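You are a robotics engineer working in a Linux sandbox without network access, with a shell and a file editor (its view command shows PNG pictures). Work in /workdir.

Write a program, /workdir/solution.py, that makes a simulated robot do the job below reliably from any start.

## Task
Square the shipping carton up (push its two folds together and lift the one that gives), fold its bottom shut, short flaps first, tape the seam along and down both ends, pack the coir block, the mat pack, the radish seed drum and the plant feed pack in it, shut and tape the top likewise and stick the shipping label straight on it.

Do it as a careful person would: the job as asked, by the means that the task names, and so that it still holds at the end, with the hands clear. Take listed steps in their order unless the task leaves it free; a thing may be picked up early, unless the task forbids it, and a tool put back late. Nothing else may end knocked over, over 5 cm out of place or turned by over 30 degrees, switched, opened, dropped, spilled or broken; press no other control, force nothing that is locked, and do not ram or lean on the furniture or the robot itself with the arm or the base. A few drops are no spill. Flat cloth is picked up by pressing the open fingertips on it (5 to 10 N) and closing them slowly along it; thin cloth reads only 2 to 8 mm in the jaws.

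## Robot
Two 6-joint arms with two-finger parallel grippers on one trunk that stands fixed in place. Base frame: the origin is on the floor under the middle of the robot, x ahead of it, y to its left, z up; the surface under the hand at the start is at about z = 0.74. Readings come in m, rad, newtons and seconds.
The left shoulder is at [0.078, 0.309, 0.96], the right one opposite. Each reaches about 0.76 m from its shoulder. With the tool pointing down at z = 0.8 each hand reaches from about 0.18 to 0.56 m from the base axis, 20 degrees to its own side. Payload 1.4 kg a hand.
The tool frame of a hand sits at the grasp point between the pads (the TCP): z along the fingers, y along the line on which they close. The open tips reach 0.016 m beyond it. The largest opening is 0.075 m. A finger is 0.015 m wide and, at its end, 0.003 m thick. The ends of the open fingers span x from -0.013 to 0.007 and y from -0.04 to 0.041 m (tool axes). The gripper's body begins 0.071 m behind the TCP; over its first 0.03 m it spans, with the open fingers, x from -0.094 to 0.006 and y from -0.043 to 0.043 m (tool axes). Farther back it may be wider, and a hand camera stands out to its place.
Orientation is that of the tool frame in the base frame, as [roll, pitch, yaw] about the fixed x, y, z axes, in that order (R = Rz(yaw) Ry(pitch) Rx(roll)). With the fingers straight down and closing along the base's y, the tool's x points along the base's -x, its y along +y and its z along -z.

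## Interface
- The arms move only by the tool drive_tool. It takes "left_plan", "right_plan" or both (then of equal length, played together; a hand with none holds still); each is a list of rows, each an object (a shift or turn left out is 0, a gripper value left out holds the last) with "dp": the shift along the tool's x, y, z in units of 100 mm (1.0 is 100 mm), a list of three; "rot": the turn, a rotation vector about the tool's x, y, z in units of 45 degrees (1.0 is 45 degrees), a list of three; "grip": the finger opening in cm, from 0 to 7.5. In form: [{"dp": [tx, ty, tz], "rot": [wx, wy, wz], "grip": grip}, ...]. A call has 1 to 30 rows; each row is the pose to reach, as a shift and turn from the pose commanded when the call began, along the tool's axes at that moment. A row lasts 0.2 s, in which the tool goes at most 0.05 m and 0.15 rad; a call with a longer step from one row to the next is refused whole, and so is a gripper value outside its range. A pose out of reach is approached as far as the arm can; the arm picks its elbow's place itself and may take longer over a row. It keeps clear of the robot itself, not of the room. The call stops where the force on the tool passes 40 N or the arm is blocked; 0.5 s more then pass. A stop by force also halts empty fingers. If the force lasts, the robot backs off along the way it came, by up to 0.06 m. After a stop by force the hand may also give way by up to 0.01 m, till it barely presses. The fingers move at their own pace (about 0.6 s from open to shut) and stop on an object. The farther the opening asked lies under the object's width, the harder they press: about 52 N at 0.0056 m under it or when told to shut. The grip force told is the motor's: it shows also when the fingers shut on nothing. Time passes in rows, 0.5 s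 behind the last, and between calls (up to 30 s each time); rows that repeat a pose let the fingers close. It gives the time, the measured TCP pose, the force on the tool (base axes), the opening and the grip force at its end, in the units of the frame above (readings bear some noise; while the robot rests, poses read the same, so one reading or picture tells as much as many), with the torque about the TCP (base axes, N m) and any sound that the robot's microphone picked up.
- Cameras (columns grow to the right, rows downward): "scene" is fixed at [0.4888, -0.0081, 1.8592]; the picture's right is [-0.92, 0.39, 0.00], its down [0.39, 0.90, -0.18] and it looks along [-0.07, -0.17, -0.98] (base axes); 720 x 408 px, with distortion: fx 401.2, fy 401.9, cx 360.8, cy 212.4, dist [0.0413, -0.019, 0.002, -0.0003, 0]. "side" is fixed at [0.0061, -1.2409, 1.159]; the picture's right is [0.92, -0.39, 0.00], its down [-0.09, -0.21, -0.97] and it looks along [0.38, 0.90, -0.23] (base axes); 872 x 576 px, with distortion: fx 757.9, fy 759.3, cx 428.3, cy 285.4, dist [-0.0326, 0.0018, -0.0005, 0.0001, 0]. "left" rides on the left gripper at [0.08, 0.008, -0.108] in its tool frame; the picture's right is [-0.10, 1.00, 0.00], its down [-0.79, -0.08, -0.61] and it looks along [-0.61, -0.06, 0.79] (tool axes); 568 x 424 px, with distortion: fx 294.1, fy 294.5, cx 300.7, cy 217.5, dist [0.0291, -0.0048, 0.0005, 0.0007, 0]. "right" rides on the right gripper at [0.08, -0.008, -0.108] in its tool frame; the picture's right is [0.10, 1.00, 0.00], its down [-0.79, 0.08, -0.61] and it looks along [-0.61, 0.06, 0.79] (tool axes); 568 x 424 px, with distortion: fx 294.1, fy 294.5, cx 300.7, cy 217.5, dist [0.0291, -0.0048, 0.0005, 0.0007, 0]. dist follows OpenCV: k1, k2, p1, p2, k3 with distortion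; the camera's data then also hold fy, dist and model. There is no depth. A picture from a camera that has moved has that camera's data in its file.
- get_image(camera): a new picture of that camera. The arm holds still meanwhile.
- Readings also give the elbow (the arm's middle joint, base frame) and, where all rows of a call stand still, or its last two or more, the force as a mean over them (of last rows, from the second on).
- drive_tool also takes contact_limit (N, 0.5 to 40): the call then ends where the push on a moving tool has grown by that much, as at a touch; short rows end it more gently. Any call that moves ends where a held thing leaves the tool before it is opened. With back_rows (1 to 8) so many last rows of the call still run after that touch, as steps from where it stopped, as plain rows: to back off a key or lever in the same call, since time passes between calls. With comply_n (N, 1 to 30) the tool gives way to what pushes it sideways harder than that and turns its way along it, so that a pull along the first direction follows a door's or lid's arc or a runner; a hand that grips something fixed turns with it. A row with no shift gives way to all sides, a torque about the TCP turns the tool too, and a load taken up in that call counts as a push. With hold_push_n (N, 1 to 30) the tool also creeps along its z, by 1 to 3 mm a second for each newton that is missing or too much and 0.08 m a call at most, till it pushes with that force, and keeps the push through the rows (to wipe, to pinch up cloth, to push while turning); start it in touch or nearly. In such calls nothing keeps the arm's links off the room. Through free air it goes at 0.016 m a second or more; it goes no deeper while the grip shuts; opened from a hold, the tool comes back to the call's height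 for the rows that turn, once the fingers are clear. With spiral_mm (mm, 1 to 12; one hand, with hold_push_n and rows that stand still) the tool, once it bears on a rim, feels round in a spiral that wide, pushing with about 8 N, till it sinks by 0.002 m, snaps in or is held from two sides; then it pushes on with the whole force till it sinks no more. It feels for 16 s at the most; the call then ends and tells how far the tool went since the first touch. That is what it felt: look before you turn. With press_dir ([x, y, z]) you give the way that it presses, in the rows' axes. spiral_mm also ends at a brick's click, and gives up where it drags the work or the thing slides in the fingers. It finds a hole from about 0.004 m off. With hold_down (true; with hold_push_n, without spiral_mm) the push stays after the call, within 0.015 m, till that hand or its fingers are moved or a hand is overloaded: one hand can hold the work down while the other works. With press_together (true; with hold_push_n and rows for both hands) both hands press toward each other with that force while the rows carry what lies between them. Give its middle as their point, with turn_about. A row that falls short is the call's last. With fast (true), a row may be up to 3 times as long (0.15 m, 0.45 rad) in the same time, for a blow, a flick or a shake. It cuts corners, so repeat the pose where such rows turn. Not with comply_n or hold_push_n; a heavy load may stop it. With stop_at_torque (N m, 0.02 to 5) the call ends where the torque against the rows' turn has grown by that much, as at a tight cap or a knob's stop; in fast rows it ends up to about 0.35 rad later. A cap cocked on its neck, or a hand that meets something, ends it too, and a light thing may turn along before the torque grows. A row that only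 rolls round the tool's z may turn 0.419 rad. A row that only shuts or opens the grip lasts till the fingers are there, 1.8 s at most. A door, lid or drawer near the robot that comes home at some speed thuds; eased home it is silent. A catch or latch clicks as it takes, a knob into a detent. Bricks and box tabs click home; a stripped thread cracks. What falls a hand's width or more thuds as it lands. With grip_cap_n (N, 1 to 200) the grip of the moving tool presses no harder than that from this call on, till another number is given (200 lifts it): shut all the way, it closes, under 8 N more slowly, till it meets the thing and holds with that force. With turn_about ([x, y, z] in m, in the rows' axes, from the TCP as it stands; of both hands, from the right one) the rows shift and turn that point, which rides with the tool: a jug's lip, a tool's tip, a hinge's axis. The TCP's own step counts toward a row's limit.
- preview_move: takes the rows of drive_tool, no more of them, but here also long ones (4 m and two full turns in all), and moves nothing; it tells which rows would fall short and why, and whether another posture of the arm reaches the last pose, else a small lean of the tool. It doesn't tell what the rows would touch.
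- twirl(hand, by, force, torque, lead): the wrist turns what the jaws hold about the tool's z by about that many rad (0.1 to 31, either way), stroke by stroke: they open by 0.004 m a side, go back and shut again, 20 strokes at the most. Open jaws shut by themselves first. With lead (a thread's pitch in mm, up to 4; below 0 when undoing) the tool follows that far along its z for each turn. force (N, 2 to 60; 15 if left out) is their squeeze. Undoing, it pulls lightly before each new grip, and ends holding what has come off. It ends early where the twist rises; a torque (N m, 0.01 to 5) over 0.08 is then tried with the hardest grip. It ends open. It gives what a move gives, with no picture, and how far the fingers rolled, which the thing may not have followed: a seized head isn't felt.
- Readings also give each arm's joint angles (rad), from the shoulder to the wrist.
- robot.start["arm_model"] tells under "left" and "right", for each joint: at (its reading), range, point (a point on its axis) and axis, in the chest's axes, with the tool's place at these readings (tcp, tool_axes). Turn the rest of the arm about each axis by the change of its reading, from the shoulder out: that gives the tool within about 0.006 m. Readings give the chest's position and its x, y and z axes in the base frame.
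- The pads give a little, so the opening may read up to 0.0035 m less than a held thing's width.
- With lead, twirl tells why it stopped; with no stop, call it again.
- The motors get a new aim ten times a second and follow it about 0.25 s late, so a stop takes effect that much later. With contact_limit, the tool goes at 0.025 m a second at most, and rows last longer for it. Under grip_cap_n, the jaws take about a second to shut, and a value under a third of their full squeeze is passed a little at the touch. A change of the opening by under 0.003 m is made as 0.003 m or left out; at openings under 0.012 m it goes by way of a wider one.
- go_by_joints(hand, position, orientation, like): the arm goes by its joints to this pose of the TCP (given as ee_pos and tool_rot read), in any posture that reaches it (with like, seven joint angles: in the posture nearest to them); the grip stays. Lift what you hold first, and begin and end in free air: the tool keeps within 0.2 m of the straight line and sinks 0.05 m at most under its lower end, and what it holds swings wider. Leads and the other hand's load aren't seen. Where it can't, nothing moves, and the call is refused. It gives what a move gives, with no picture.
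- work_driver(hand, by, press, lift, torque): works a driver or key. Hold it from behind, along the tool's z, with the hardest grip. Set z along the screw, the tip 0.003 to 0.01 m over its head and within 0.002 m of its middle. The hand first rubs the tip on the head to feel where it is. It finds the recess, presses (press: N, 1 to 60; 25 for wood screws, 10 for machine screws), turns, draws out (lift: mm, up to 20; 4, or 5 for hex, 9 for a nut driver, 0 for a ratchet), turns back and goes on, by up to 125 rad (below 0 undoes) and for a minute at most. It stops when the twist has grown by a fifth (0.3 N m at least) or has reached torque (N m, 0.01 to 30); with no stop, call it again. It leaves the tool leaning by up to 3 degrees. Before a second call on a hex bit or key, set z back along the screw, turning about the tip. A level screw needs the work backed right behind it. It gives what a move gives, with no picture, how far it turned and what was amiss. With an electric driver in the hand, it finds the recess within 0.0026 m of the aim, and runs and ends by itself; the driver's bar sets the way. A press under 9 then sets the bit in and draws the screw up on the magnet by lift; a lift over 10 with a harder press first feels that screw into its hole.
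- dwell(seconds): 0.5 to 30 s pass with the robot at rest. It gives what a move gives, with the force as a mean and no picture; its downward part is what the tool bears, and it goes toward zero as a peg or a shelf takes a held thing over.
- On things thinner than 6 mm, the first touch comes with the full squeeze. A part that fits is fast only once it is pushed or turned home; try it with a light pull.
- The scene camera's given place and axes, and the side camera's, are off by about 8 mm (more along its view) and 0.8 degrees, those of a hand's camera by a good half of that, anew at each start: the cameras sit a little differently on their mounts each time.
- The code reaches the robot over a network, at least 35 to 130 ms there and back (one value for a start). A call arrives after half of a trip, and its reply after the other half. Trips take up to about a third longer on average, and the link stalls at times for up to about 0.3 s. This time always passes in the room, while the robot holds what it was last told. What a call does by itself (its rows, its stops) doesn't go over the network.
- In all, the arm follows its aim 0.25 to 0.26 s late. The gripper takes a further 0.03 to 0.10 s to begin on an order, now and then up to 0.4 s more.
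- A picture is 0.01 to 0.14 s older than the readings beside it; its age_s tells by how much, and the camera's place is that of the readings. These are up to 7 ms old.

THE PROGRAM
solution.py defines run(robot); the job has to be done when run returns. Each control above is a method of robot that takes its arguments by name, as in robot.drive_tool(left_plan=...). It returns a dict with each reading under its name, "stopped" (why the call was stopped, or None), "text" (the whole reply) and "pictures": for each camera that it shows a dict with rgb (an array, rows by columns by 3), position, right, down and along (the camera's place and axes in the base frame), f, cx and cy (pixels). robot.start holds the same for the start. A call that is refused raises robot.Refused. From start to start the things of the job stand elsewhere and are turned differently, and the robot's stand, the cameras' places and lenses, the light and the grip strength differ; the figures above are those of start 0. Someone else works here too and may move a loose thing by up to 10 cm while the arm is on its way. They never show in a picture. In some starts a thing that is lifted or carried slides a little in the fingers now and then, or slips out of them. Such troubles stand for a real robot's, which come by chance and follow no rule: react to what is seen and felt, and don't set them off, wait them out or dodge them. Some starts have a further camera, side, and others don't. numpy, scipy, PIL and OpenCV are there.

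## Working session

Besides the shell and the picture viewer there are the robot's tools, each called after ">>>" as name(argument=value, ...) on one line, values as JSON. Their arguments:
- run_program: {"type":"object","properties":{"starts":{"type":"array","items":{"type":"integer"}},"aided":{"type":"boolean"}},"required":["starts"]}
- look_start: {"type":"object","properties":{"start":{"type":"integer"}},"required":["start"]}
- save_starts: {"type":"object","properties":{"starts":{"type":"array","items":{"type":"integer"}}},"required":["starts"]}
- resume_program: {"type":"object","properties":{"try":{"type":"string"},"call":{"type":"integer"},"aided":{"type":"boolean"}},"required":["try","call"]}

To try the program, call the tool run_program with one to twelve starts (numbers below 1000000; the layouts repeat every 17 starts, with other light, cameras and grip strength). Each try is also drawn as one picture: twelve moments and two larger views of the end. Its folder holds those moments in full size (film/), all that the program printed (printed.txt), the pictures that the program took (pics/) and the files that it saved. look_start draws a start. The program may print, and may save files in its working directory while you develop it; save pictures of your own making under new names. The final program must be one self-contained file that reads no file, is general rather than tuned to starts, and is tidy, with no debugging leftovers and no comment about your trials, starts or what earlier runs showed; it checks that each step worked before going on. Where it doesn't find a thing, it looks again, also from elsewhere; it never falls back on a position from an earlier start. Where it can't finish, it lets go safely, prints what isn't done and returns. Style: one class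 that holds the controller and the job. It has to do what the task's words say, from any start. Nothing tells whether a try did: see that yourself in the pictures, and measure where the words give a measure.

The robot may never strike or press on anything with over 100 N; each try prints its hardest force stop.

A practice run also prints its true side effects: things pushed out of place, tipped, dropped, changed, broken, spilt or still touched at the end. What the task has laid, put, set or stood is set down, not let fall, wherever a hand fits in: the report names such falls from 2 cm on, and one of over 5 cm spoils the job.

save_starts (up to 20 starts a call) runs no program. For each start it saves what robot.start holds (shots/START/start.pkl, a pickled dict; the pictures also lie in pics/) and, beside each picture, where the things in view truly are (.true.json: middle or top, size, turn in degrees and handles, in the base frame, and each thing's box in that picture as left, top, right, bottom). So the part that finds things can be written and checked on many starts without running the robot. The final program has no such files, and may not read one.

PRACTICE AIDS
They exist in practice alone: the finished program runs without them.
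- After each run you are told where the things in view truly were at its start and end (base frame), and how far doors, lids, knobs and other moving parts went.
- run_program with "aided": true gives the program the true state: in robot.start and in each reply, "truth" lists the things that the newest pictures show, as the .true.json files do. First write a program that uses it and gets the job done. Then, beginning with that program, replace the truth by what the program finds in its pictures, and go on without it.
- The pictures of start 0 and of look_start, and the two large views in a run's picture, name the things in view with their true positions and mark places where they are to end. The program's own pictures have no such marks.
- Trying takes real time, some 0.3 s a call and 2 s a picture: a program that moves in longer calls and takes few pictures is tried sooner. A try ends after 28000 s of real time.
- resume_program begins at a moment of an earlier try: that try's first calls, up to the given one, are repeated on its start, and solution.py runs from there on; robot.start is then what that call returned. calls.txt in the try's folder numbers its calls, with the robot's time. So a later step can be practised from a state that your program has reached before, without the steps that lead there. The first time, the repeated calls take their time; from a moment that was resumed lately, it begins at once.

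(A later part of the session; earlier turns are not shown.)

```bash
cd /workdir && cat src/75_goods.py
```

```text
    # ------------------------------------------------------------ picking and placing

    def raised(self, hand, way, height):
        """The pose so much higher, with the fingers pointing outward as far as the arm needs to get there."""
        p = way.p + height * Z
        R = rot(unit(np.cross(p - arm_foot(hand), Z)), np.arange(0, 60, 3)) @ way.R
        return way._replace(p=p, R=R[np.minimum(true_inverse(p, R, hand, self.arms[hand].error)[1], 0.15).argmax()])

    def pinch(self, hand, name, offset=0.0, best_tilt=0, leeway=40):
        """The best pose to pinch one of the goods near its top; hold is the pose once the pads have squared it."""
        good, size = self.things[name], self.things[name].size
        yaw, tilt, skew, sway, short = grid(range(0, 360, symmetry(good)), range(-20, 71, 5), (0,) if is_round(good) else range(-24, 25, 8),
                                            range(-16, 17, 8), (0,) if offset else (0, 0.14, 0.28))
        yaw = yaw + heading(good.R[:, 0])
        tip = good.p + rot(Z, yaw)[..., 0] * (tilt / 7000 - offset - short * size[0])[:, None] + (size[2] - 0.009 - np.abs(sway) / 3000)[:, None] * Z
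        R = rot(Z, yaw + skew) @ rot(X, sway) @ leaning(0, tilt, 0)
        cost = ((tilt - best_tilt) ** 2 + (2.5 * skew) ** 2 + (5 * sway) ** 2) / leeway ** 2 + (short / 0.18) ** 2
        best = self.rate(hand, (tip - R @ TIP)[:, None], R[:, None], 0.075, cost, ("table",), (name, "arm"), ample=0.015, spare=0.2)[0]
        k = best.index
        return changed(best, hand=hand, hold=by_tip(tip[k], leaning(yaw[k], tilt[k], yaw[k])))

    def grasp(self, hand, name, hold, width, force=200):
        """Shuts the fingers on a thing; hold is the pose that the tool then has in the thing's axes."""
        opening = self.arms[hand].grip
        self.settle(hand)
        self.set_grip(hand, 0, force)
        if abs(self.gap(hand) - width) > 0.008:
            self.set_grip(hand, opening)
            self.missed = name
            raise Trouble(f"the {name} is not in the fingers")
        self.arms[hand].load = Record(thing=self.things.pop(name), width=width, p=hold.p, R=hold.R)

    def pick(self, name, pinch):
        good, size, hand, way, hold = self.things[name], self.things[name].size, pinch.hand, pinch.ways[0], pinch.hold
        hold = Way((hold.p - good.p) @ good.R, good.R.T @ hold.R)
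        self.travel(**{hand: self.raised(hand, Way(way.p - 0.045 * way.R[:, 2], way.R, 0.075), 0.015)})
        way = way._replace(p=way.p + self.confirm(name, hand).p - good.p)
        self.move(0.06, **{hand: way})
        self.grasp(hand, name, hold, size[1], 20)
        balls = np.linspace(-0.5, 0.5, 3)[:, None] * (size[0] - size[1]) * X + size[2] / 2 * Z
        self.arms[hand].held = np.c_[(balls - hold.p) @ hold.R, [0.6 * size[1]] * 3]
        self.move(0.08, **{hand: self.raised(hand, way, 0.06)})

    def release(self, hand, place, wider):
        arm = self.arms[hand]
        self.set_grip(hand, min(arm.load.width + wider, 0.075))
        self.unload(hand)
        self.things[place.kind] = place

    def unload(self, hand):
        arm = self.arms[hand]
        arm.load, arm.held, arm.weight, arm.contact = None, np.zeros((0, 4)), 0.0, TIP

    def put_down(self, hand, place):
        arm = self.arms[hand]
        way = Way(place.p + place.R @ arm.load.p, place.R @ arm.load.R)
        self.travel(**{hand: self.raised(hand, way, 0.05)})
        self.move(0.05, **{hand: way})
        arm.weight = 0.0
        self.move(**{hand: way._replace(push=-2 * Z)})
        self.release(hand, place, 0.03)
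        self.move(**{hand: self.raised(hand, way, 0.06)})

    def lay_flat(self, name):
        """Takes one of the goods that stands on its end by the top, and leads it down round its foot."""
        good, hand = self.things[name], self.nearer_hand(self.things[name].p)
        pinch, radius = self.pinch(hand, name), good.size[2] - 0.011
        side = max(np.outer((radius, -radius), good.R[:, 0]), key=lambda side: self.free_room(good.p + side, (name,)))
        self.make_way(OTHER[hand], pinch.balls)
        self.pick(name, pinch)
        arc = [pinch.hold._replace(p=pinch.hold.p + sin(angle) * side + (cos(angle) - 1) * radius * Z) for angle in (0, 25, 50, 72)]
        self.move(0.05, **{hand: arc})
        self.release(hand, changed(good, size=GOODS[name], p=good.p + 0.7 * side), 0.03)
        self.missed = name
        self.move(**{hand: self.raised(hand, arc[-1], 0.06)})

    def in_the_way(self):
        """The goods that lie where the work will be, the worst first, or far off behind it."""
        goods = [self.things[name] for name in GOODS if name in self.things]
        gaps = {good.kind: self.zone_gap(lattice(solid(good)[0], 3)).min() for good in goods}
        far = {good.kind for good in goods if self.reach_to(good.p) > 0.6} - self.moved
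        return sorted((name for name in gaps if name in far or gaps[name] < 0.012 - 0.012 * self.tries[f"moving the {name} aside"]), key=gaps.get)

    def steering(self, name, risk, hand, sense, tilt, steps):
        """Poses in which the straight edge of one finger pushes one of the goods along, curving toward the arm as its reach allows."""
        good, foot = self.things[name], arm_foot(hand)

        def poses(place, yaw, behind=0.0, up=0.0):
            R = leaning(yaw - 90 * sense, tilt, yaw - (63 + tilt) * sense)
            edge = place + rot(Z, yaw) @ vec(-good.size[0] / 2 - behind, (up - 0.018) * sense, 0.02 + up)
            return edge - R @ vec(0.007, -0.0375 * sense, 0.016), R

        def first_in_reach(place, yaw):
            return yaw[np.minimum(true_inverse(*poses(place, yaw), hand, self.arms[hand].error)[1], 0.045).argmax()]

        inward = heading(good.p - foot) + 125 * sense
        faces = inward - sense * np.arange(sense * (inward - heading(good.R[:, 0])) % symmetry(good), 180, symmetry(good))
        places, yaws = [good.p], [first_in_reach(good.p, faces)]
        while len(yaws) < steps and cos(yaws[-1] - heading(foot - places[-1])) < cos(45):
            places.append(places[-1] + 0.01 * rot(Z, yaws[-1])[:, 0])
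            yaws.append(first_in_reach(places[-1], yaws[-1] + sense * np.linspace(3.2, 0, 9)))
        p, R = map(np.array, zip(poses(places[0], yaws[0], 0.01, 0.04), poses(places[0], yaws[0], 0.01), *map(poses, places, yaws),
                                 poses(places[-1], yaws[-1], 0.015, 0.04)))
        stages = [changed(good, p=place, R=rot(Z, yaw)) for place, yaw in zip(places, yaws)]
        free = self.free_room(np.array([lattice(solid(stage)[0], 3) for stage in stages]), (name,))[3:].min(initial=1)
        best = self.rate(hand, p[None], R[None], 0.075, 4 * max(1 - free / 0.015, 0) ** 2, ("table",), (name, "arm"), ample=0.02, spare=0.04)[0]
        if best.cost > risk:
            raise Trouble(f"there is no room to push the {name}")
        return changed(best, cost=best.cost + norm(places[-1] - foot) / 0.012, hand=hand, place=stages[-1])

    def plan_push(self, name):
        """How to push one of the goods nearer, if it lies too far off for a sure pinch and pushing promises better."""
        place, pinching = self.things[name].p, 30
        hands = sorted({self.nearer_hand(place + aside * Y) for aside in (-0.04, 0.04)})
        with suppress(Trouble):
            pinching = cheapest(lambda hand: self.pinch(hand, name), hands).cost
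            pinching += self.tries[f"moving the {name} aside"] - 0.3 * self.tries[f"pushing the {name} nearer"]
        with suppress(Trouble):
            if self.reach_to(place) > 0.62 and pinching > 3.5:
                return cheapest(lambda way: self.steering(name, pinching, *way), product(hands, (1, -1), (81, 77, 72, 66, 60, 54), (14, 10, 7)))
        return None

    def push_nearer(self, name, push):
        log('   steer', push.cost, push.room, push.gap, push.place.p, heading(push.place.R[:, 0]))
        self.make_way(OTHER[push.hand], push.balls)
        self.travel(**{push.hand: push.ways[0]._replace(grip=0.075)})
        self.confirm(name, push.hand)
        self.missed = name
        self.move(0.04, **{push.hand: push.ways})
        self.things[name] = push.place

    def relocate(self, name, taker=None):
        """Sets one of the goods down at a free spot, handy for the hand that is to take it next."""
        good, size = self.things[name], self.things[name].size
        x, y = grid(np.arange(0.2, 0.8, 0.025), np.arange(-0.8, 0.81, 0.025))
        spots = np.c_[x, y, 0 * x + self.table_z]
        around = spots[:, None] + np.vstack([circle(norm(size[:2]) / 2, height)[::3] for height in (0.005, size[2])])
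        gap = np.min([self.free_room(around, (name,)).min(1), self.zone_gap(around).min(1),
                      *[norm(spots - self.things[other].p) - 0.085 for other in GOODS if other in self.things and other != name]], 0)

        def plan(hand):
            pinch, away = self.pinch(hand, name), (spots - arm_foot(taker or hand))[:, :2]
            cost = 6 * np.maximum(1 - gap / 0.04, 0) ** 2 + ((norm(away) - 0.36) / 0.12) ** 2 + 2 * norm(spots - good.p)
            cost += (np.maximum(-SIDE[hand] * y, 0) / 0.1) ** 2
            k, turn = grid(np.argsort(cost + 50 * np.maximum(norm(spots - arm_foot(hand)) - 0.65, 0))[:60], range(-60, 61, 15))
            turns = rot(Z, heading(away[k]) - heading(-pinch.hold.R[:, 0]) + turn)
            p, R = (spots[k] + turns @ (pinch.hold.p - good.p))[:, None] + vec(ZERO, 0.05 * Z), turns[:, None] @ ([pinch.hold.R] * 2)
            put = self.rate(hand, p, R, 0.075, cost[k] + (turn / 70) ** 2, ("table",), (name, "arm"), ample=0.02)[0]
            return Record(cost=pinch.cost + put.cost, pinch=pinch, balls=np.vstack([pinch.balls, put.balls]),
                          place=changed(good, p=spots[k[put.index]], R=turns[put.index] @ good.R))

        best = cheapest(plan, SIDE)
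        log('   relocate', best.pinch.hand, best.place.p, best.cost, best.pinch.cost, best.pinch.gap)
        self.make_way(OTHER[best.pinch.hand], best.balls)
        self.pick(name, best.pinch)
        self.put_down(best.pinch.hand, best.place)
        self.moved.add(name)

    def slot_pose(self, hand, name):
        """How the hand gets lowest over a place in the carton: the opening is hardly larger than it, and its camera's bracket meets a flap."""
        lid, size = self.lid(), self.things[name].size
        oblong = size[0] > 0.07
        yaw, skew, tilt, sway, offset, outward = grid((90, 270) if oblong else range(0, 360, 90), (0,) if oblong else range(-40, 41, 10), range(-15, 16, 5),
                                                      range(-12, 13, 4), (0.015, 0.022, 0.028) if oblong else (0,), (1,) if oblong else (0.8, 1, 1.2))
        R = lid.R @ leaning(yaw + skew, tilt, yaw + skew) @ rot(X, sway)
        slots = vec(*lid.at(SLOTS[name][0], 0, 0)[:2], self.table_z + 2 * CARD) + np.outer(outward * SLOTS[name][1], lid.R[:, 1])
        p = slots + size[2] / 2 * Z + apply(R, offset[:, None] * X + (0.009 - size[2] / 2) * Z - TIP)
        bracket = (p[:, None] + np.linspace((-0.01, 0, -0.123), (0.106, 0, -0.123), 30) @ np.swapaxes(R, 1, 2) - lid.p) @ lid.R
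        over_flap = np.abs((np.abs(bracket[..., :2]) - vec(LENGTH, WIDTH) / 2).max(-1)) < 0.004
        fall = np.max(FLAP - bracket[..., 2], 1, where=over_flap, initial=0.005)
        heights = fall[:, None] + (0.014, 0.035, 0.06)
        best = self.rate(hand, p[:, None] + heights[..., None] * Z, np.repeat(R[:, None], 3, 1), size[1] + 0.004,
                         (fall / 0.015) ** 2 + (sway / 20) ** 2 + (tilt / 20) ** 2 + (skew / 60) ** 2 + 10 * (outward - 1) ** 2,
                         ignore=(name, "arm"), ample=0.012, spare=0.12)[0]
        k = best.index
        log('   slot', [round(a[k].item(), 3) for a in (yaw, skew, tilt, sway, offset, fall, outward)])
        return changed(best, tilt=tilt[k], offset=offset[k], low=Way(p[k] + min(fall[k], 0.012) * Z, R[k]), slot=slots[k])

    def pack(self, name):
        """Sets one of the goods in its place in the carton or, if it lies awkwardly for that, somewhere handier first."""
        good = self.things[name]

        def plan(hand):
            put = self.slot_pose(hand, name)
            with suppress(Trouble):
                pinch = self.pinch(hand, name, put.offset, put.tilt, 12)
                if pinch.cost < 3 + 2 * self.tries[f"packing the {name}"]:
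                    return Record(cost=put.cost + pinch.cost, hand=hand, put=put, pinch=pinch)
            return Record(cost=put.cost + 10 + 10 * norm(good.p - arm_foot(hand)), hand=hand, pinch=None)

        best = cheapest(plan, SIDE)
        log('   pack', best.hand, best.cost, best.pinch and (round(best.put.cost, 1), round(best.put.gap, 3), round(best.put.room, 2), round(best.pinch.gap, 3)))
        if best.pinch:
            self.stow(OTHER[best.hand], outward=20)
            self.pick(name, best.pinch)
            self.lower_in(best.hand, best.put, changed(good, p=best.put.slot, R=self.lid().R @ rot(Z, 90)))
        else:
            self.relocate(name, best.hand)

    def lower_in(self, hand, put, place):
        high, entry = put.ways[-1], self.raised(hand, put.low, HEIGHT + FLAP + 0.005)
        self.travel(**{hand: entry})
        self.confirm("carton", hand)
        self.move(0.08, **{hand: high})
        self.settle(hand)
        self.move(0.04, **{hand: put.low})
        caught = self.pose(hand).p[2] > put.low.p[2] + 0.028 and self.tries[f"packing the {place.kind}"] < 6
        if not caught:
            self.release(hand, place, 0.01)
            self.packed[place.kind] = self.things.pop(place.kind)
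        self.move(0.08, **{hand: [high, entry]})
        if caught:
            raise Trouble("the hand does not get down into the carton")
```

```bash
cd /workdir && cat src/30_control.py
```

```text
# ---------------------------------------------------------------- the robot and its job

class Packer:
    """The controller of both arms, and the job."""

    def __init__(self, robot):
        self.robot = robot
        self.reading = robot.start
        self.rehearsal = None
        self.arms = {}
        for hand in SIDE:
            self.arms[hand] = Record(
                q=self.joints(hand), command=self.read_pose(hand), in_step=True, lag=FRICTION_LAG.copy(),
                slack=np.zeros(6), bias=np.zeros(6), error=np.zeros(13), grip=robot.start[hand + "_finger_gap"],
                push=ZERO, contact=TIP, load=None, weight=0.0, weight_at=ZERO, held=np.zeros((0, 4)))
        self.table, self.table_z = None, 0.74
        self.things, self.zones = {}, {}
        self.mounts = {camera: np.zeros(6) for camera in ("left", "right", "scene")}
        self.lenses = {}
        self.first_view = [self.view(camera, robot.start["pictures"][camera]) for camera in self.mounts][-1]
        self.work = self.gun_home = self.missed = self.label = None
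        self.heard, self.tape_force, self.nudged, self.peeled = "", 7.5, False, False
        self.taped, self.moved, self.fallen = set(), set(), set()
        self.packed, self.tries, self.seed = {}, Counter(), 0

    # ------------------------------------------------------------ readings

    def read_pose(self, hand):
        R = Rotation.from_euler("xyz", self.reading[hand + "_tool_rot"]).as_matrix()
        return np.array(self.reading[hand + "_ee_pos"], float), R

    def joints(self, hand):
        return self.arms[hand].q if self.rehearsal else inverse(*self.read_pose(hand), hand)[0]

    def pose(self, hand):
        """Where the tool is."""
        return Way(*true_forward(self.joints(hand), hand, self.arms[hand].error))

    def tip(self, hand):
        pose = self.pose(hand)
        return pose.p + pose.R @ TIP

    def aim(self, hand):
        """Where the tool was last told to be."""
        arm = self.arms[hand]
        return Way(*true_forward(arm.q, hand, arm.error), arm.grip, arm.push)

    def gap(self, hand):
        return self.arms[hand].grip if self.rehearsal else self.reading[hand + "_finger_gap"]

    # ------------------------------------------------------------ motion

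    def spring_offset(self, hand, q, push):
        """How far the soft joints must be driven past q to bear the load and give the push."""
        arm = self.arms[hand]
        torque = joint_torques(q, hand, arm.weight_at, arm.weight * Z) if arm.weight else 0
        return (torque + (joint_torques(q, hand, arm.contact, push) if np.any(push) else 0)) / STIFFNESS

    def move(self, speed=0.12, joints=False, hold=0, **ways):
        """Moves one or both hands through their ways, in straight lines or by the joints."""
        ways = {hand: way if isinstance(way, list) else [way] for hand, way in ways.items()}
        legs = max(map(len, ways.values()))
        for hand, given in ways.items():
            ways[hand] = [self.aim(hand)]
            for way in given + given[-1:] * (legs - len(given)):
                ways[hand].append(way if way.grip is not None else way._replace(grip=ways[hand][-1].grip))

        def state(hand, at):
            leg, error = min(int(at), legs - 1), self.arms[hand].error
            (a, b), part = ways[hand][leg:leg + 2], at - leg
            if joints:
                q, room = true_inverse(b.p, b.R, hand, error)
                first = true_inverse(a.p, a.R, hand, error)[0] if leg else self.arms[hand].q
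                q = first + part * (q - first)
            else:
                q, room = true_inverse(a.p + part * (b.p - a.p), a.R @ spin(part * unspin(a.R.T @ b.R)), hand, error)
            if room < -0.03:
                raise Trouble(f"the {hand} hand cannot reach that far")
            return q, a.grip + part * (b.grip - a.grip), a.push + part * (b.push - a.push)

        if self.rehearsal:
            return self.imagine({hand: [state(hand, leg + 1) for leg in range(legs)] for hand in ways})
        marks, spans = np.linspace(0, legs, 4 * legs + 1), 0.01
        for hand in ways:
            q = np.array([q + self.spring_offset(hand, q, push) / 2 for q, _, push in (state(hand, m) for m in marks)])
            p, R = forward(q, hand)
            turns = np.maximum(norm(unspin(np.swapaxes(R[:-1], 1, 2) @ R[1:])), np.abs(np.diff(q, axis=0)).max(1) / 1.5)
            spans = np.maximum(spans, np.maximum(norm(np.diff(p, axis=0)) / speed, turns / min(0.62, 0.2 + 3 * speed)))
        times = np.r_[0, np.cumsum(spans)]
        pace = np.r_[0.6, np.ones(max(0, int(np.ceil(times[-1] / 0.2 - 1.6)))), 0.7, 0.3, np.zeros(hold)]
        steps = np.interp(np.cumsum(pace) / pace.sum() * times[-1], times, marks)
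        self.play({hand: [state(hand, at) for at in steps] for hand in ways})

    def play(self, states, **options):
        """Drives through rows of (joint angles, grip, push), leading each joint by its friction."""
        if self.rehearsal:
            return self.imagine(states)
        paths = {hand: [] for hand in states}
        for row in zip(*states.values()):
            ends, cuts = {}, 1
            for hand, (q, grip, push) in zip(states, row):
                arm = self.arms[hand]
                arm.slack = np.clip(arm.slack + np.clip((q - arm.q) / (0.15 * DEG), -1.2, 1.2), -1, 1)
                arm.bias = arm.bias * np.exp(-np.abs(q - arm.q).max() / 0.3)
                lead = q + arm.slack * arm.lag + arm.bias + self.spring_offset(hand, q, push)
                p, R = forward(np.clip(lead, Q_LOW + vec(0, 0, 0.3, 0, 0, 0) + 0.01, Q_HIGH - 0.01), hand)
                p0, R0 = (paths[hand] or [arm.command])[-1][:2]
                turn = unspin(R0.T @ R)
                ends[hand] = p0, R0, p - p0, turn, None if grip == arm.grip and not options else grip
                cuts = max(cuts, int(max(norm(p - p0) / 0.049, norm(turn) / 0.146)) + 1)
                arm.q, arm.grip, arm.push = q, grip, push
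            for hand, (p, R, shift, turn, grip) in ends.items():
                paths[hand] += [(p + shift * k / cuts, R @ spin(turn * k / cuts), grip) for k in range(1, cuts + 1)]
        count = max(map(len, paths.values()))
        for chunk in np.array_split(np.arange(count), -(-count // 30)):
            self.send({hand: [path[k] for k in chunk] for hand, path in paths.items()}, options)

    def send(self, paths, options):
        plans = {}
        for hand, path in paths.items():
            p0, R0 = self.arms[hand].command
            plans[hand + "_plan"] = [
                {"dp": (R0.T @ (p - p0) * 10).tolist(), "rot": (unspin(R0.T @ R) / (45 * DEG)).tolist(),
                 **({} if grip is None else {"grip": float(np.clip(100 * grip, 0, 7.5))})} for p, R, grip in path]
        try:
            self.reading = self.robot.drive_tool(**plans, **options)
        except self.robot.Refused as refusal:
            raise Trouble(f"a move was refused: {refusal}") from None
        self.heard += str(self.reading.get("heard", ""))
        fault = self.reading["stopped"] or next((key for key in self.reading if "out of reach" in key), None)
        for hand, path in paths.items():
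            self.arms[hand].command = path[-1][:2]
        if not fault:
            return
        for hand, arm in self.arms.items():
            stopped = hand in paths or f"({hand} hand)" in fault
            arm.in_step = stopped and "measured one" in fault
            if stopped:
                arm.command, arm.q = self.read_pose(hand), self.joints(hand)
                arm.slack, arm.bias, arm.push = np.zeros(6), np.zeros(6), ZERO
        raise Trouble(f"a move was cut short: {fault}")

    def resync(self, hand):
        """After a stop, makes the robot's commanded pose a known one again. Needs free air."""
        arm = self.arms[hand]
        p, R = forward(arm.q, hand)
        try:
            self.reading = self.robot.go_by_joints(hand=hand, position=p.tolist(), like=np.insert(arm.q, 2, 0).tolist(),
                                                   orientation=Rotation.from_matrix(R).as_euler("xyz").tolist())
        except self.robot.Refused:
            return
        arm.command, arm.in_step = (p, R), not self.reading["stopped"]

    def settle(self, *hands):
        """Takes out what the joints of free hands still lag behind."""
        for hand in hands:
            arm = self.arms[hand]
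            miss = arm.q - self.joints(hand)
            way = np.sign(miss) * (np.abs(miss) > 0.12 * DEG)
            arm.bias = arm.bias + miss * (way * arm.slack > 0.9)
            arm.slack = np.where(way != 0, way, arm.slack)
        self.play({hand: [(self.arms[hand].q, self.arms[hand].grip, self.arms[hand].push)] * 2 for hand in hands})

    def shift(self, hand, by, speed=0.12, push=ZERO, grip=None):
        aim = self.aim(hand)
        self.move(speed, **{hand: Way(aim.p + by, aim.R, grip, push)})

    def set_grip(self, hand, opening, force=200):
        """Opens or shuts the fingers; whether they then hold something is for the caller to check."""
        arm = self.arms[hand]
        with suppress(Trouble):
            self.play({hand: [(arm.q, opening, arm.push)]}, grip_cap_n=force)

    def wait(self, seconds):
        if not self.rehearsal:
            self.reading = self.robot.dwell(seconds=seconds)

    # ------------------------------------------------------------ planning

    def rehearse(self, steps, choice, cost=0.0):
        """Goes through steps in thought, on a table without the goods. Tells how awkward they are and what they sweep."""
        twin = copy(self)
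        twin.arms, twin.things = deepcopy(self.arms), {name: thing for name, thing in self.things.items() if name not in GOODS}
        twin.rehearsal = run = Record(room=1, gap=1, apart=1, balls=[], boxes=[], carton=self.things["carton"], choice=choice)
        steps(twin, choice)
        balls = np.vstack(run.balls)
        lack = np.maximum(1 - vec(run.room / 0.13, run.gap / 0.015, run.apart / 0.015), 0)
        return changed(run, cost=cost + 5 * lack @ lack, balls=balls[balls[:, 2] - balls[:, 3] < self.table_z + 0.08])

    def imagine(self, states):
        run = self.rehearsal
        for hand, rows in states.items():
            arm = self.arms[hand]
            q = np.array([row[0] for row in rows])
            arm.q, arm.grip, arm.push = rows[-1]
            balls = self.balls(hand, q)
            run.room = min(run.room, true_inverse(*true_forward(q, hand, arm.error), hand, arm.error)[1].min())
            run.gap = min(run.gap, self.clearance(hand, balls, ignore=("table", "carton", "gun", "arm")).min())
            run.balls.append(balls.reshape(-1, 4))
        run.apart = min(run.apart, ball_gap(self.balls("left"), self.balls("right")))
        self.imagine_carton()

    def imagine_carton(self):
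        run, carton = self.rehearsal, self.things["carton"]
        if carton is run.carton:
            return
        run.carton, boxes = carton, solid(carton)
        points = np.vstack([lattice(box, 5) for box in boxes])
        run.gap = min(run.gap, self.inside_table(carton.p) - 0.05 - 0.03 * abs(carton.R[2, 1]) + max(points[:, 2].min() - self.table_z, 0),
                      *[box_distance(points, box).min() for box in ROBOT_BODY + solid(self.things["feeder"]) + solid(self.things["leaflet"])])
        run.boxes += boxes

    def note(self, name, *stages):
        """Keeps track of the poses that a thing goes through."""
        for stage in stages:
            self.things[name] = stage
            if self.rehearsal:
                self.imagine_carton()

    def zone_gap(self, points):
        """How far points are from what the steps to come will sweep."""
        gap = np.ones(points.shape[:-1])
        for zone in self.zones.values():
            for box in zone.boxes:
                gap = np.minimum(gap, box_distance(points, box))
            for ball in zone.balls:
                gap = np.minimum(gap, norm(points - ball[:3]) - ball[3])
        return gap

    def free_room(self, points, ignore):
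        boxes = [box for name, thing in self.things.items() if name not in ignore for box in solid(thing)]
        return np.min([self.inside_table(points), *[box_distance(points, box) for box in boxes]], 0)

    def inside_table(self, points):
        return (TABLE / 2 - np.abs((points - self.table.p) @ self.table.R)[..., :2]).min(-1)

    def balls(self, hand, q=None, grip=None):
        """Balls that fill an arm and what it holds; those of the fingers and of the held thing come last."""
        arm = self.arms[hand]
        local = link_balls(hand, self.gap(hand) if grip is None else grip)
        local[-1] = np.vstack([local[-1], arm.held])
        parts = []
        q = inverse(*true_forward(arm.q if q is None else q, hand, arm.error), hand)[0]
        for (origin, R), part in zip(links(q, hand), local):
            centres = origin[..., None, :] + part[:, :3] @ np.swapaxes(R, -1, -2)
            parts.append(np.concatenate([centres, np.broadcast_to(part[:, 3:], centres[..., :1].shape)], -1))
        return np.concatenate(parts, -2)

    def clearance(self, hand, balls, touch=(), ignore=(), extra=()):
        """Gap to the surroundings. The fingers and what they hold may meet the things named in touch."""
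        centres, radii = balls[..., :3], balls[..., 3]
        blunt = balls.shape[-2] - FINGER_BALLS - len(self.arms[hand].held)
        gaps = [(box_distance(centres[..., 5:, :], box) - radii[..., 5:]).min(-1) - 0.005 for box in ROBOT_BODY]
        if "table" not in ignore:
            gaps.append((centres[..., 2] - radii - self.table_z)[..., :blunt if "table" in touch else None].min(-1) + 0.005)
        solids = [(box, name in touch) for name, thing in self.things.items() if name not in ignore
                  for box in solid(thing)] + [(box, True) for box in extra]
        for box, touched in solids:
            some = slice(5, blunt if touched else None)
            gaps.append((box_distance(centres[..., some, :], box) - radii[..., some]).min(-1))
        if "arm" not in ignore:
            gaps.append(ball_gap(balls, self.balls(OTHER[hand])) - 0.01)
        return np.min(gaps, 0)

    def rate(self, hand, p, R, grip=0.0, cost=0.0, touch=(), ignore=(), extra=None, ample=0.03, spare=0.3):
        """Costs of candidate runs of tool poses (candidates by steps); extra holds further boxes for each step."""
        p, R = np.broadcast_to(p, R.shape[:-1]), R
        q, room = true_inverse(p, R, hand, self.arms[hand].error)
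        room = room.min(1) - (np.abs(np.diff(q, axis=1)).max((1, 2), initial=0) > 1.5)
        cost = cost + 4 * np.maximum(1 - room / spare, 0) ** 2
        keep = np.flatnonzero(room > 0.03)
        if not len(keep):
            raise Trouble(f"no pose of the {hand} hand reaches there")
        keep = keep[np.argsort(cost[keep])[:min(600, 2000 // q.shape[1])]]
        balls = self.balls(hand, q[keep], grip)
        if extra is None:
            gap = self.clearance(hand, balls, touch, ignore).min(1)
        else:
            gap = np.min([self.clearance(hand, balls[:, k], touch, ignore, more) for k, more in enumerate(extra)], 0)
        cost = cost[keep] + 6 * np.maximum(1 - gap / ample, 0) ** 2
        return [Record(index=keep[k], cost=cost[k], gap=gap[k], room=room[keep[k]], balls=balls[k],
                       ways=[Way(*pose) for pose in zip(p[keep[k]], R[keep[k]])]) for k in np.argsort(cost)[:60]]

    def easer(self, hand, ways, pitches, skews=(0,), tilts=(0,)):
        """A function that turns poses about the fingertips, as little as the arm needs to get through the given ones."""
        skew, tilt, pitch = grid(skews, tilts, pitches)
        before, after = rot(Z, skew), rot(X, tilt) @ rot(Y, pitch)
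        R = before[:, None] @ np.array([way.R for way in ways]) @ after[:, None]
        k = self.rate(hand, np.array([way.p + way.R @ TIP for way in ways]) - R @ TIP, R, ways[0].grip,
                      (skew ** 2 + tilt ** 2 + pitch ** 2 / 2) / 20 ** 2, ignore=("table", "carton", "arm"), ample=0.02, spare=0.2)[0].index
        return lambda way: by_tip(way.p + way.R @ TIP, before[k] @ way.R @ after[k], way.grip, way.push)

    def route(self, hand, goal, grip):
        """Joint angles on a clear way to the goal."""
        start, random = self.arms[hand].q, np.random.default_rng(self.seed)
        ends = self.clearance(hand, self.balls(hand, np.array([start, goal]), grip))

        def clear(q, want):
            need = np.minimum(*(gap - 0.004 + want * norm(q - end) for gap, end in zip(ends, (start, goal))))
            return self.clearance(hand, self.balls(hand, q, grip)) > np.minimum(need, want)

        def passable(a, b, want):
            return clear(np.linspace(a, b, 4 + int(np.abs(b - a).max() / 0.07)), want).all()

        for want in (0.03, 0.02, 0.008):
            if passable(start, goal, want):
                return [goal]
            vias = start + random.uniform(-0.4, 1.4, (500, 1)).clip(0, 1) * (goal - start)
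            vias = vias + random.uniform(0.08, 0.6, (500, 1)) * random.normal(vec(0, -0.9, 0, 0, 0, 0), 0.8, (500, 6))
            vias = np.clip(vias, Q_LOW + vec(0.1, 0.1, 0.5, 0.1, 0.1, 0.1), Q_HIGH - 0.1)
            p, R = forward(vias, hand)
            vias = vias[(p[:, 0] > 0.05) & (np.abs(p[:, 1]) < 0.75) & (p[:, 2] < 1.35) & (norm(inverse(p, R, hand)[0] - vias) < 0.01)]
            nodes = np.vstack([start, goal, vias[clear(vias, want)][:150]])
            lengths, checked = norm((nodes[:, None] - nodes) * vec(1, 1, 1, 0.7, 0.7, 0.7)) + 0.2, set()
            for _ in range(400):
                before, path = dijkstra(lengths, indices=1, return_predecessors=True)[1], [0]
                while path[-1] > 1 or len(path) == 1:
                    path.append(before[path[-1]])
                if path[-1] < 0:
                    break
                for a, b in sorted(set(zip(path, path[1:])) - checked, key=min):
                    if not passable(nodes[a], nodes[b], want):
                        lengths[a, b] = lengths[b, a] = np.inf
                        break
                    checked.add((a, b))
                else:
                    return list(nodes[path[1:]])
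        raise Trouble(f"no clear way for the {hand} hand")

    def travel(self, **goals):
        """Brings one hand, or one after the other, through free air to a pose."""
        for hand, goal in goals.items():
            arm = self.arms[hand]
            q, room = true_inverse(goal.p, goal.R, hand, arm.error)
            if room < 0:
                raise Trouble(f"the {hand} hand cannot reach that far")
            if not arm.in_step:
                self.resync(hand)
            route = [q] if self.rehearsal else self.route(hand, q, max(self.gap(hand), goal.grip or 0))
            ways = [Way(*true_forward(via, hand, arm.error)) for via in route[:-1]] + [goal]
            self.move(0.21, joints=True, **{hand: ways})

    def make_way(self, hand, balls):
        if ball_gap(self.balls(hand), balls).min() < 0.08:
            self.stow(hand, outward=20)

    def stow(self, *hands, outward=75):
        """Folds arms away to their sides."""
        for hand in hands:
            q = vec(-outward * DEG, -0.35, 2.0, 0.9, np.pi / 2, 0)
            if np.abs(q - self.arms[hand].q).max() > 0.05:
                self.travel(**{hand: Way(*true_forward(q, hand, self.arms[hand].error))})
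```

```bash
cd /workdir && cat src/70_tape.py
```

```text
    # ------------------------------------------------------------ taping

    def take_gun(self, grasp, skew=0):
        def way_to(gun):
            return Way(gun.p + gun.R @ grasp.p, gun.R @ rot(Z, skew) @ grasp.R)

        self.travel(right=self.raised("right", way_to(self.things["gun"])._replace(grip=0.06), 0.06))
        gun = self.confirm("gun", "right")
        self.move(0.06, right=way_to(gun))
        self.grasp("right", "gun", grasp, 0.022)
        self.gun_home = self.gun_home or gun
        self.bear_gun(grasp)
        self.move(0.08, right=self.raised("right", way_to(gun), 0.05))

    def bear_gun(self, grasp):
        arm = self.arms["right"]
        arm.held = np.c_[(GUN_BALLS[:, :3] - grasp.p) @ grasp.R, GUN_BALLS[:, 3]]
        arm.weight, arm.weight_at, arm.contact = 4.6, (vec(0.11, 0.015, 0) - grasp.p) @ grasp.R, (ROLLER - grasp.p) @ grasp.R

    def plain_grasp(self, place):
        """A grasp of the gun's handle that serves where it lies and at a place. Closing askew, the pads turn the gun square."""
        gun = self.things["gun"]
        tilt, flip, skew, along = grid(range(-20, 66, 5), (0, 180), range(-30, 31, 10), (0.015, -0.02))
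        holds, turns = leaning(flip, tilt, flip), np.stack([gun.R @ rot(Z, skew), [place.R] * len(skew)], 1)
        p = vec(gun.p, place.p) + along[:, None, None] * vec(gun.R[:, 0], place.R[:, 0])
        best = self.rate("right", p, turns @ holds[:, None], 0.06, (tilt / 50) ** 2 + np.abs(skew) / 5 + 3 * (along < 0) + flip / 90,
                         ("table",), ("gun", "arm", *GOODS), [solid(gun)[1:], solid(place)[1:]], 0.012, 0.2)[0]
        return changed(best, place=place, hold=Way(along[best.index] * X, holds[best.index]), skew=skew[best.index])

    def plan_parking(self):
        """A place for the gun, clear of the work, where the hand can take it from the roller's side. It may lie there already.

        While the carton lies and needs much room, a place farther off will do for the time being.
        """
        gun = self.things["gun"]
        self.zones.pop("gun", None)
        x, y, yaw = grid(np.arange(0.1, 0.7, 0.02), np.arange(-0.8, -0.2, 0.02), range(-40, 120, 10))
        spots, turns = np.vstack([gun.p, np.c_[x, y, 0 * x + gun.p[2]]]), np.vstack([[gun.R], rot(Z, yaw)])

        def plan(choice):
            grasp, some = choice
            q, room = true_inverse(spots[some] + turns[some] @ grasp.p, turns[some] @ grasp.R, "right", self.arms["right"].error)
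            keep = np.flatnonzero((room > 0.06) & (q[:, 5] > -0.5))
            p, R = spots[keep], turns[keep]
            centres = p[:, None] + GUN_BALLS[:, :3] @ np.swapaxes(R, 1, 2)
            gap = np.min([self.free_room(centres, ("gun", *GOODS)), self.zone_gap(centres), self.zone_gap(centres - 0.02 * Z)], 0)
            gap = (gap - GUN_BALLS[:, 3]).min(1)
            crowd = sum((norm(centres - self.things[name].p) < 0.1).any(1) for name in GOODS if name in self.things)
            moves = 4 * (keep > 0) + 5.5 * (grasp is not WORKING_GRASP) + 3 * norm(p - gun.p + 0.1 * (R - gun.R)[..., 0])
            best = self.rate("right", (p + R @ grasp.p)[:, None], (R @ grasp.R)[:, None], 0.06,
                             6 * np.maximum(1 - gap / 0.025, 0) ** 2 + 0.3 * crowd + moves, ("table",), ("gun", "carton", "arm", *GOODS))[0]
            log('   park', grasp is WORKING_GRASP, keep[best.index] > 0, p[best.index], heading(R[best.index, :, 0]), gap[best.index], best.cost, best.room, best.gap)
            return changed(best, place=changed(gun, p=p[best.index], R=R[best.index]) if keep[best.index] else gun)

        choices = [(WORKING_GRASP, slice(1)), (WORKING_GRASP, slice(None)), (Way(0.015 * X, leaning(0, 40, 0)), slice(None))]
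        place = cheapest(plan, choices[:2 + ("squaring" in self.zones)], 5).place
        self.zones["gun"] = Record(boxes=solid(place), balls=vec(*[(*at.p + 0.03 * at.R[:, 0], 0.04) for at in (gun, place)]))
        return place

    def shift_gun(self, place):
        """Lays the gun down at a place or, if no one grasp will do for that, as nearly so as one will."""
        gun = self.things["gun"]
        stops = [changed(place, p=place.p + part * (gun.p - place.p), R=rot(Z, turn) @ place.R)
                 for turn, part in product(sorted(range(-165, 181, 15), key=abs), (0, 0.3, 0.6))]
        stops = [stop for stop in stops if min(self.free_room(stop.p + GUN_BALLS[:, :3] @ stop.R.T, ("gun",)) - GUN_BALLS[:, 3]) > 0.012]
        best = cheapest(self.plain_grasp, [place] + stops, 12)
        log('   shift gun', best.place is place, best.place.p, heading(best.place.R[:, 0]), best.hold.R[:, 2], best.skew, best.cost, best.room, best.gap)
        self.take_gun(best.hold, best.skew)
        self.put_down("right", best.place)

    def gun_at(self, point, lean, push=ZERO):
        """The hand's pose that has the roller's axis at a point in the lid's axes and the handle leaning ahead."""
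        lid = self.lid()
        R = lid.R @ rot(Y, -lean) @ np.column_stack([-Z, X, -Y]) @ WORKING_GRASP.R
        return Way(lid.at(*point) - self.roller_arm(R, lid.R @ push), R, None, lid.R @ push)

    def guide_gun(self, speed, *ways):
        """Moves the gun, while the left hand holds the carton down and pushes it back against the roller."""
        hold = self.aim("left")
        self.move(speed, right=list(ways), left=[hold._replace(push=vec(*-0.45 * way.push[:2], hold.push[2])) for way in ways])

    def roller_arm(self, R, push):
        """From the tool to the roller. The gun yields in the fingers as it pushes."""
        arm = R @ self.arms["right"].contact
        return arm - np.cross(np.cross(arm, push), arm) / GRASP_STIFFNESS

    def roller(self):
        lid, pose = self.lid(), self.pose("right")
        return (pose.p + self.roller_arm(pose.R, self.arms["right"].push) - lid.p) @ lid.R

    def correct_roller(self, error):
        """Notes that the roller lies so far, in the lid's axes, from where the grasp should have put it."""
        self.arms["right"].contact = self.arms["right"].contact + self.lid().R @ error @ self.pose("right").R

    def sight_roller(self):
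        """Shows the roller to the left hand's camera, which looks along the seam, to learn where it truly is."""
        if self.rehearsal:
            return
        empty, lid = self.look("left"), self.lid()
        self.travel(right=self.gun_at((0.145, 0, 0.06), 12))
        self.settle("right")
        change = np.subtract(*(tints(cv2.GaussianBlur(view.rgb, (3, 3), 0.8)) for view in (self.look("left"), empty)))
        y, z = np.mgrid[-60:61, -50:26] / 1000
        pixels = project(empty, lid.p + (self.roller() + np.dstack([0 * y, y, z])) @ lid.R.T)
        roller = np.pad(np.ones((51, 10)), ((8, 8), (9, 0)))
        new = sample(np.minimum(norm(change * np.float32((0.8, 2, 2))), 1) * empty.open, pixels)
        score = cv2.filter2D(new, -1, roller / roller.sum() - (1 - roller) / (1 - roller).sum())
        error = vec(0, y.flat[score.argmax()], z.flat[score.argmax()] + ROLLER_RADIUS)
        log('   check roller', error, score.max())
        if score.max() < 0.3 or norm(error) > 0.035:
            raise Trouble("the roller is not where it should be")
        self.correct_roller(error)

    def roller_miss(self, at, trust=0.004):
        """How far the pressing roller is from a point of its track. It rests on the card, so a miss in that way is an error of the readings."""
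        point, _, inward, _ = tape_track(at)
        if not self.rehearsal:
            self.correct_roller(np.clip((point - self.roller()) @ inward, -trust, trust) * inward)
        miss = point - self.roller()
        if abs(miss @ inward) > 0.015:
            raise Trouble("the roller has left its track")
        return miss - (miss @ inward) * inward

    def land_roller(self, start, at):
        """Lifts the roller and sets it down lightly elsewhere on its track. Pressed round a corner, the soft arm would jump off."""
        point, _, inward, lean = tape_track(at)
        self.guide_gun(0.06, *[self.gun_at(p - 0.011 * way, leans) for p, _, way, leans in map(tape_track, np.linspace(start, at, 6))])
        for _ in range(3):
            miss = point - self.roller()
            log('   hover', miss)
            if norm(miss - (miss @ inward) * inward) < 0.004:
                break
            self.settle("right")
        self.guide_gun(0.04, self.gun_at(point + 0.008 * inward, lean, 1.8 * inward))
        log('   landed', self.roller())
        self.roller_miss(at, 0.01)

    def roll_tape(self, at, until):
        """Presses the roller along a straight part of its track; harder, if the tape is not heard to unroll. Tells all that was heard."""
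        def press(target):
            nonlocal extra
            point, ahead, inward, lean = tape_track(target)
            self.guide_gun(0.05, self.gun_at(point, lean, (target > at) * 0.7 * ahead + (self.tape_force - 1.5 * inward[2]) * inward + extra))
            miss = self.roller_miss(target)
            extra = np.clip(extra + vec(35, 70, 70) * miss, -4, 4)
            log('   roll', target, self.roller(), extra.round(1), mm((self.arms['right'].contact @ WORKING_GRASP.R.T + WORKING_GRASP.p - ROLLER)), self.heard)
            return target - max(0, miss @ ahead - 0.004)

        extra, laid, heard, self.heard = ZERO, at, "", ""
        press(at)
        for _ in range(16):
            heard, self.heard = heard + self.heard, ""
            at = press(min(at + np.clip((until - at) / 2, 0.014, 0.024), until))
            if "rip" in self.heard or self.tape_force > 9 or self.rehearsal:
                laid = at
            if at > laid + 0.021:
                self.tape_force, at = self.tape_force + 1, press(laid)
            elif at > until - 0.003:
                return heard + self.heard
        raise Trouble("the tape gun does not move on")

    def lift_off(self, hand, height=0.03):
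        aim = self.aim(hand)
        self.move(0.06, **{hand: [Way(aim.p, aim.R), Way(aim.p + height * Z, aim.R)]})

    def tape_seam(self):
        """Lays a strip up the far wall, along the seam and down the near wall, and cuts it by leaning the gun back.

        Tells whether the strip was heard to unroll without tearing on the way.
        """
        lid = self.lid()
        R = leaning(lid.yaw - 90, 45, lid.yaw + 90)
        ways = [by_tip(lid.at(0, 0.058, 0.03), R, 0.07), by_tip(lid.at(0, 0.058, 0.004), R, 0.07, -20 * Z)]
        above, aside = map(self.easer("left", ways, range(-20, 21, 5), range(-10, 41, 10)), ways)
        self.move(0.08, right=self.gun_at((0.1, 0, 0.04), 0))
        self.land_roller(-0.085, -0.085)
        self.land_roller(-0.085, -0.172)
        heard = [self.roll_tape(-0.172, -0.136).replace("snap", "", 1)]
        self.land_roller(-0.136, -0.091)
        heard.append(self.roll_tape(-0.091, -0.04))
        self.lift_off("left", 0.02)
        self.travel(left=above)
        self.move(0.05, left=aside)
        heard.append(self.roll_tape(-0.04, 0.091))
        self.land_roller(0.091, 0.143)
        heard.append(self.roll_tape(0.145, 0.161))
        for last in (0.171, 0.181):
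            if self.roll_tape(last - 0.01, last):
                break
        whole = all("rip" in sounds and "snap" not in sounds for sounds in heard)
        end, self.heard = tape_track(last)[0], ""
        for lean in (38, 30, 22, 14, 5, -5):
            blade = max(0, 0.023 * cos(lean) - 0.012 * sin(lean) - ROLLER_RADIUS)
            self.guide_gun(0.05, self.gun_at(end - blade * X, lean, 3 * X - Z))
            if self.rehearsal or "snap" in self.heard:
                break
        self.move(0.06, right=[self.gun_at(point, lean) for point in (end, end - 0.03 * X, (-0.15, 0, 0.05))])
        self.lift_off("left")
        log('   check tape', whole, lean, self.tape_force, *heard)
        return whole
```

```bash
cd /workdir && for f in runs/10[36]_*/log.txt runs/09[4789]_*/log.txt; do echo -n "$(echo $f | cut -d/ -f2) "; grep "spot table" $f | tail -1; done | head -80; sed -n 1,164p src/25_looks.py | grep -n -i "table" 
```

```text
103_start58 103_start59 103_start60 103_start61 103_start62 103_start63 103_start64 103_start65 103_start67 103_start68 103_start70 103_start71 106_start72 106_start73 106_start75 106_start76 106_start77 106_start78 106_start79 106_start80 106_start81 106_start82 106_start84 106_start85 094_start18 094_start21 094_start27 094_start30 094_start31 094_start39 094_start42 094_start43 094_start45 094_start46 094_start49 094_start66 097_start18 097_start34 097_start35 097_start36 097_start37 097_start38 097_start40 097_start41 097_start47 097_start48 097_start50 097_start66 098_start100 098_start117 098_start40 098_start44 098_start52 098_start57 098_start66 098_start69 098_start74 098_start83 099_start103 099_start108 099_start120 099_start125 099_start51 099_start53 099_start54 099_start55 099_start56 099_start83 099_start86 099_start91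 3:# A pixel has a colour if all its terms are positive; light, red and blue are its tints relative to the table's.
4:COLOURS = {"table": lambda light, red, blue: (light + 0.7, 0.22 - light, 0.14 - abs(red), 0.16 - abs(blue - 0.03)),
33:    "table": [("table", np.vstack([rim(*TABLE * part - 0.01, 0) for part in (0.6, 0.9, 1)])),
34:              ("-table", np.vstack([rim(*TABLE + more, 0) for more in (0.01, 0.06)]))],
46:SURE = {"leaflet": 0.5, "carton": 0.72, "table": 0.45, "feeder": 0.72, "gun": 0.72,
55:        return [(vec(a, c, b), [("red", axle + a / 2 * ring + 0.018 * Y), ("-red table", axle + a / 2 * ring - 0.006 * Y),
72:    """A picture's tints less those of the table nearby, which cancels the light and the camera's cast."""
```

```bash
cd /workdir && head -20 runs/106_start75/log.txt | cut -c1-220; for f in runs/10[36]_*/log.txt runs/09[4789]_*/log.txt; do echo -n "$(echo $f | cut -d/ -f2) "; grep "spot.*table" $f | tail -1 | cut -c1-150; done | head -80
```

```text
 1 3s L 131,565,1026 e0,-2,1 r1 F2,4,4 g75
      box b:0,0,0,0 t:.,0,.,0 w2 [0.336, 0.032, 0.741] y-75 t0
 2 8s R 130,-564,1026 e-2,2,1 r1 F2,-4,5 g75
   spot leaf 0.85/1.0 at 610,-7 9
   spot cart 1.00/1.0 err 15,-1,1 0
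   spot tabl 0.64/0.6 at 555,83 -1
   spot feed 1.02/1.0 err 2,-12,1 -2
   spot gun 0.88/1.0 at 405,-535 21
   spot coir 0.89/1.0 err -9,-10,1 -2
   spot mat  0.92/1.0 err 11,2,1 -0
   spot radi 0.86/1.0 err -8,-6,1 -0
   spot plan 0.92/1.0 err -17,4,1 -2
 5 18s L 342,-41,959 e-2,2,-1 r1 F-4,10,-2 g0
      box b:0,0,0,0 t:0,0,0,0 w2 [0.336, 0.032, 0.741] y-75 t0
 8 21s L 275,56,1018 e0,1,0 r1 F1,-6,3 g0
 11 26s L 311,161,965 e-1,1,-4 r1 F-7,1,-3 g0
 14 29s L 425,23,887 e1,1,-2 r0 F-9,4,0 g0
 17 34s L 343,-75,816 e-2,2,-7 r1 F5,-7,-2 g0
 20 38s L 342,83,876 e0,1,-1 r1 F4,-5,0 g0
 23 45s L 328,66,861 e-1,1,-3 r1 F-7,-1,2 g0
103_start58 103_start59 103_start60 103_start61 103_start62 103_start63 103_start64 103_start65 103_start67 103_start68 103_start70 103_start71 106_start72 106_start73 106_start75 106_start76 106_start77 106_start78 106_start79 106_start80 106_start81 106_start82 106_start84 106_start85 094_start18 094_start21 094_start27 094_start30 094_start31 094_start39 094_start42 094_start43 094_start45 094_start46 094_start49 094_start66 097_start18 097_start34 097_start35 097_start36 097_start37 097_start38 097_start40 097_start41 097_start47 097_start48 097_start50 097_start66 098_start100 098_start117 098_start40 098_start44 098_start52 098_start57 098_start66 098_start69 098_start74 098_start83 099_start103 099_start108 099_start120 099_start125 099_start51 099_start53 099_start54 099_start55 099_start56 099_start83 099_start86 099_start91 
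```

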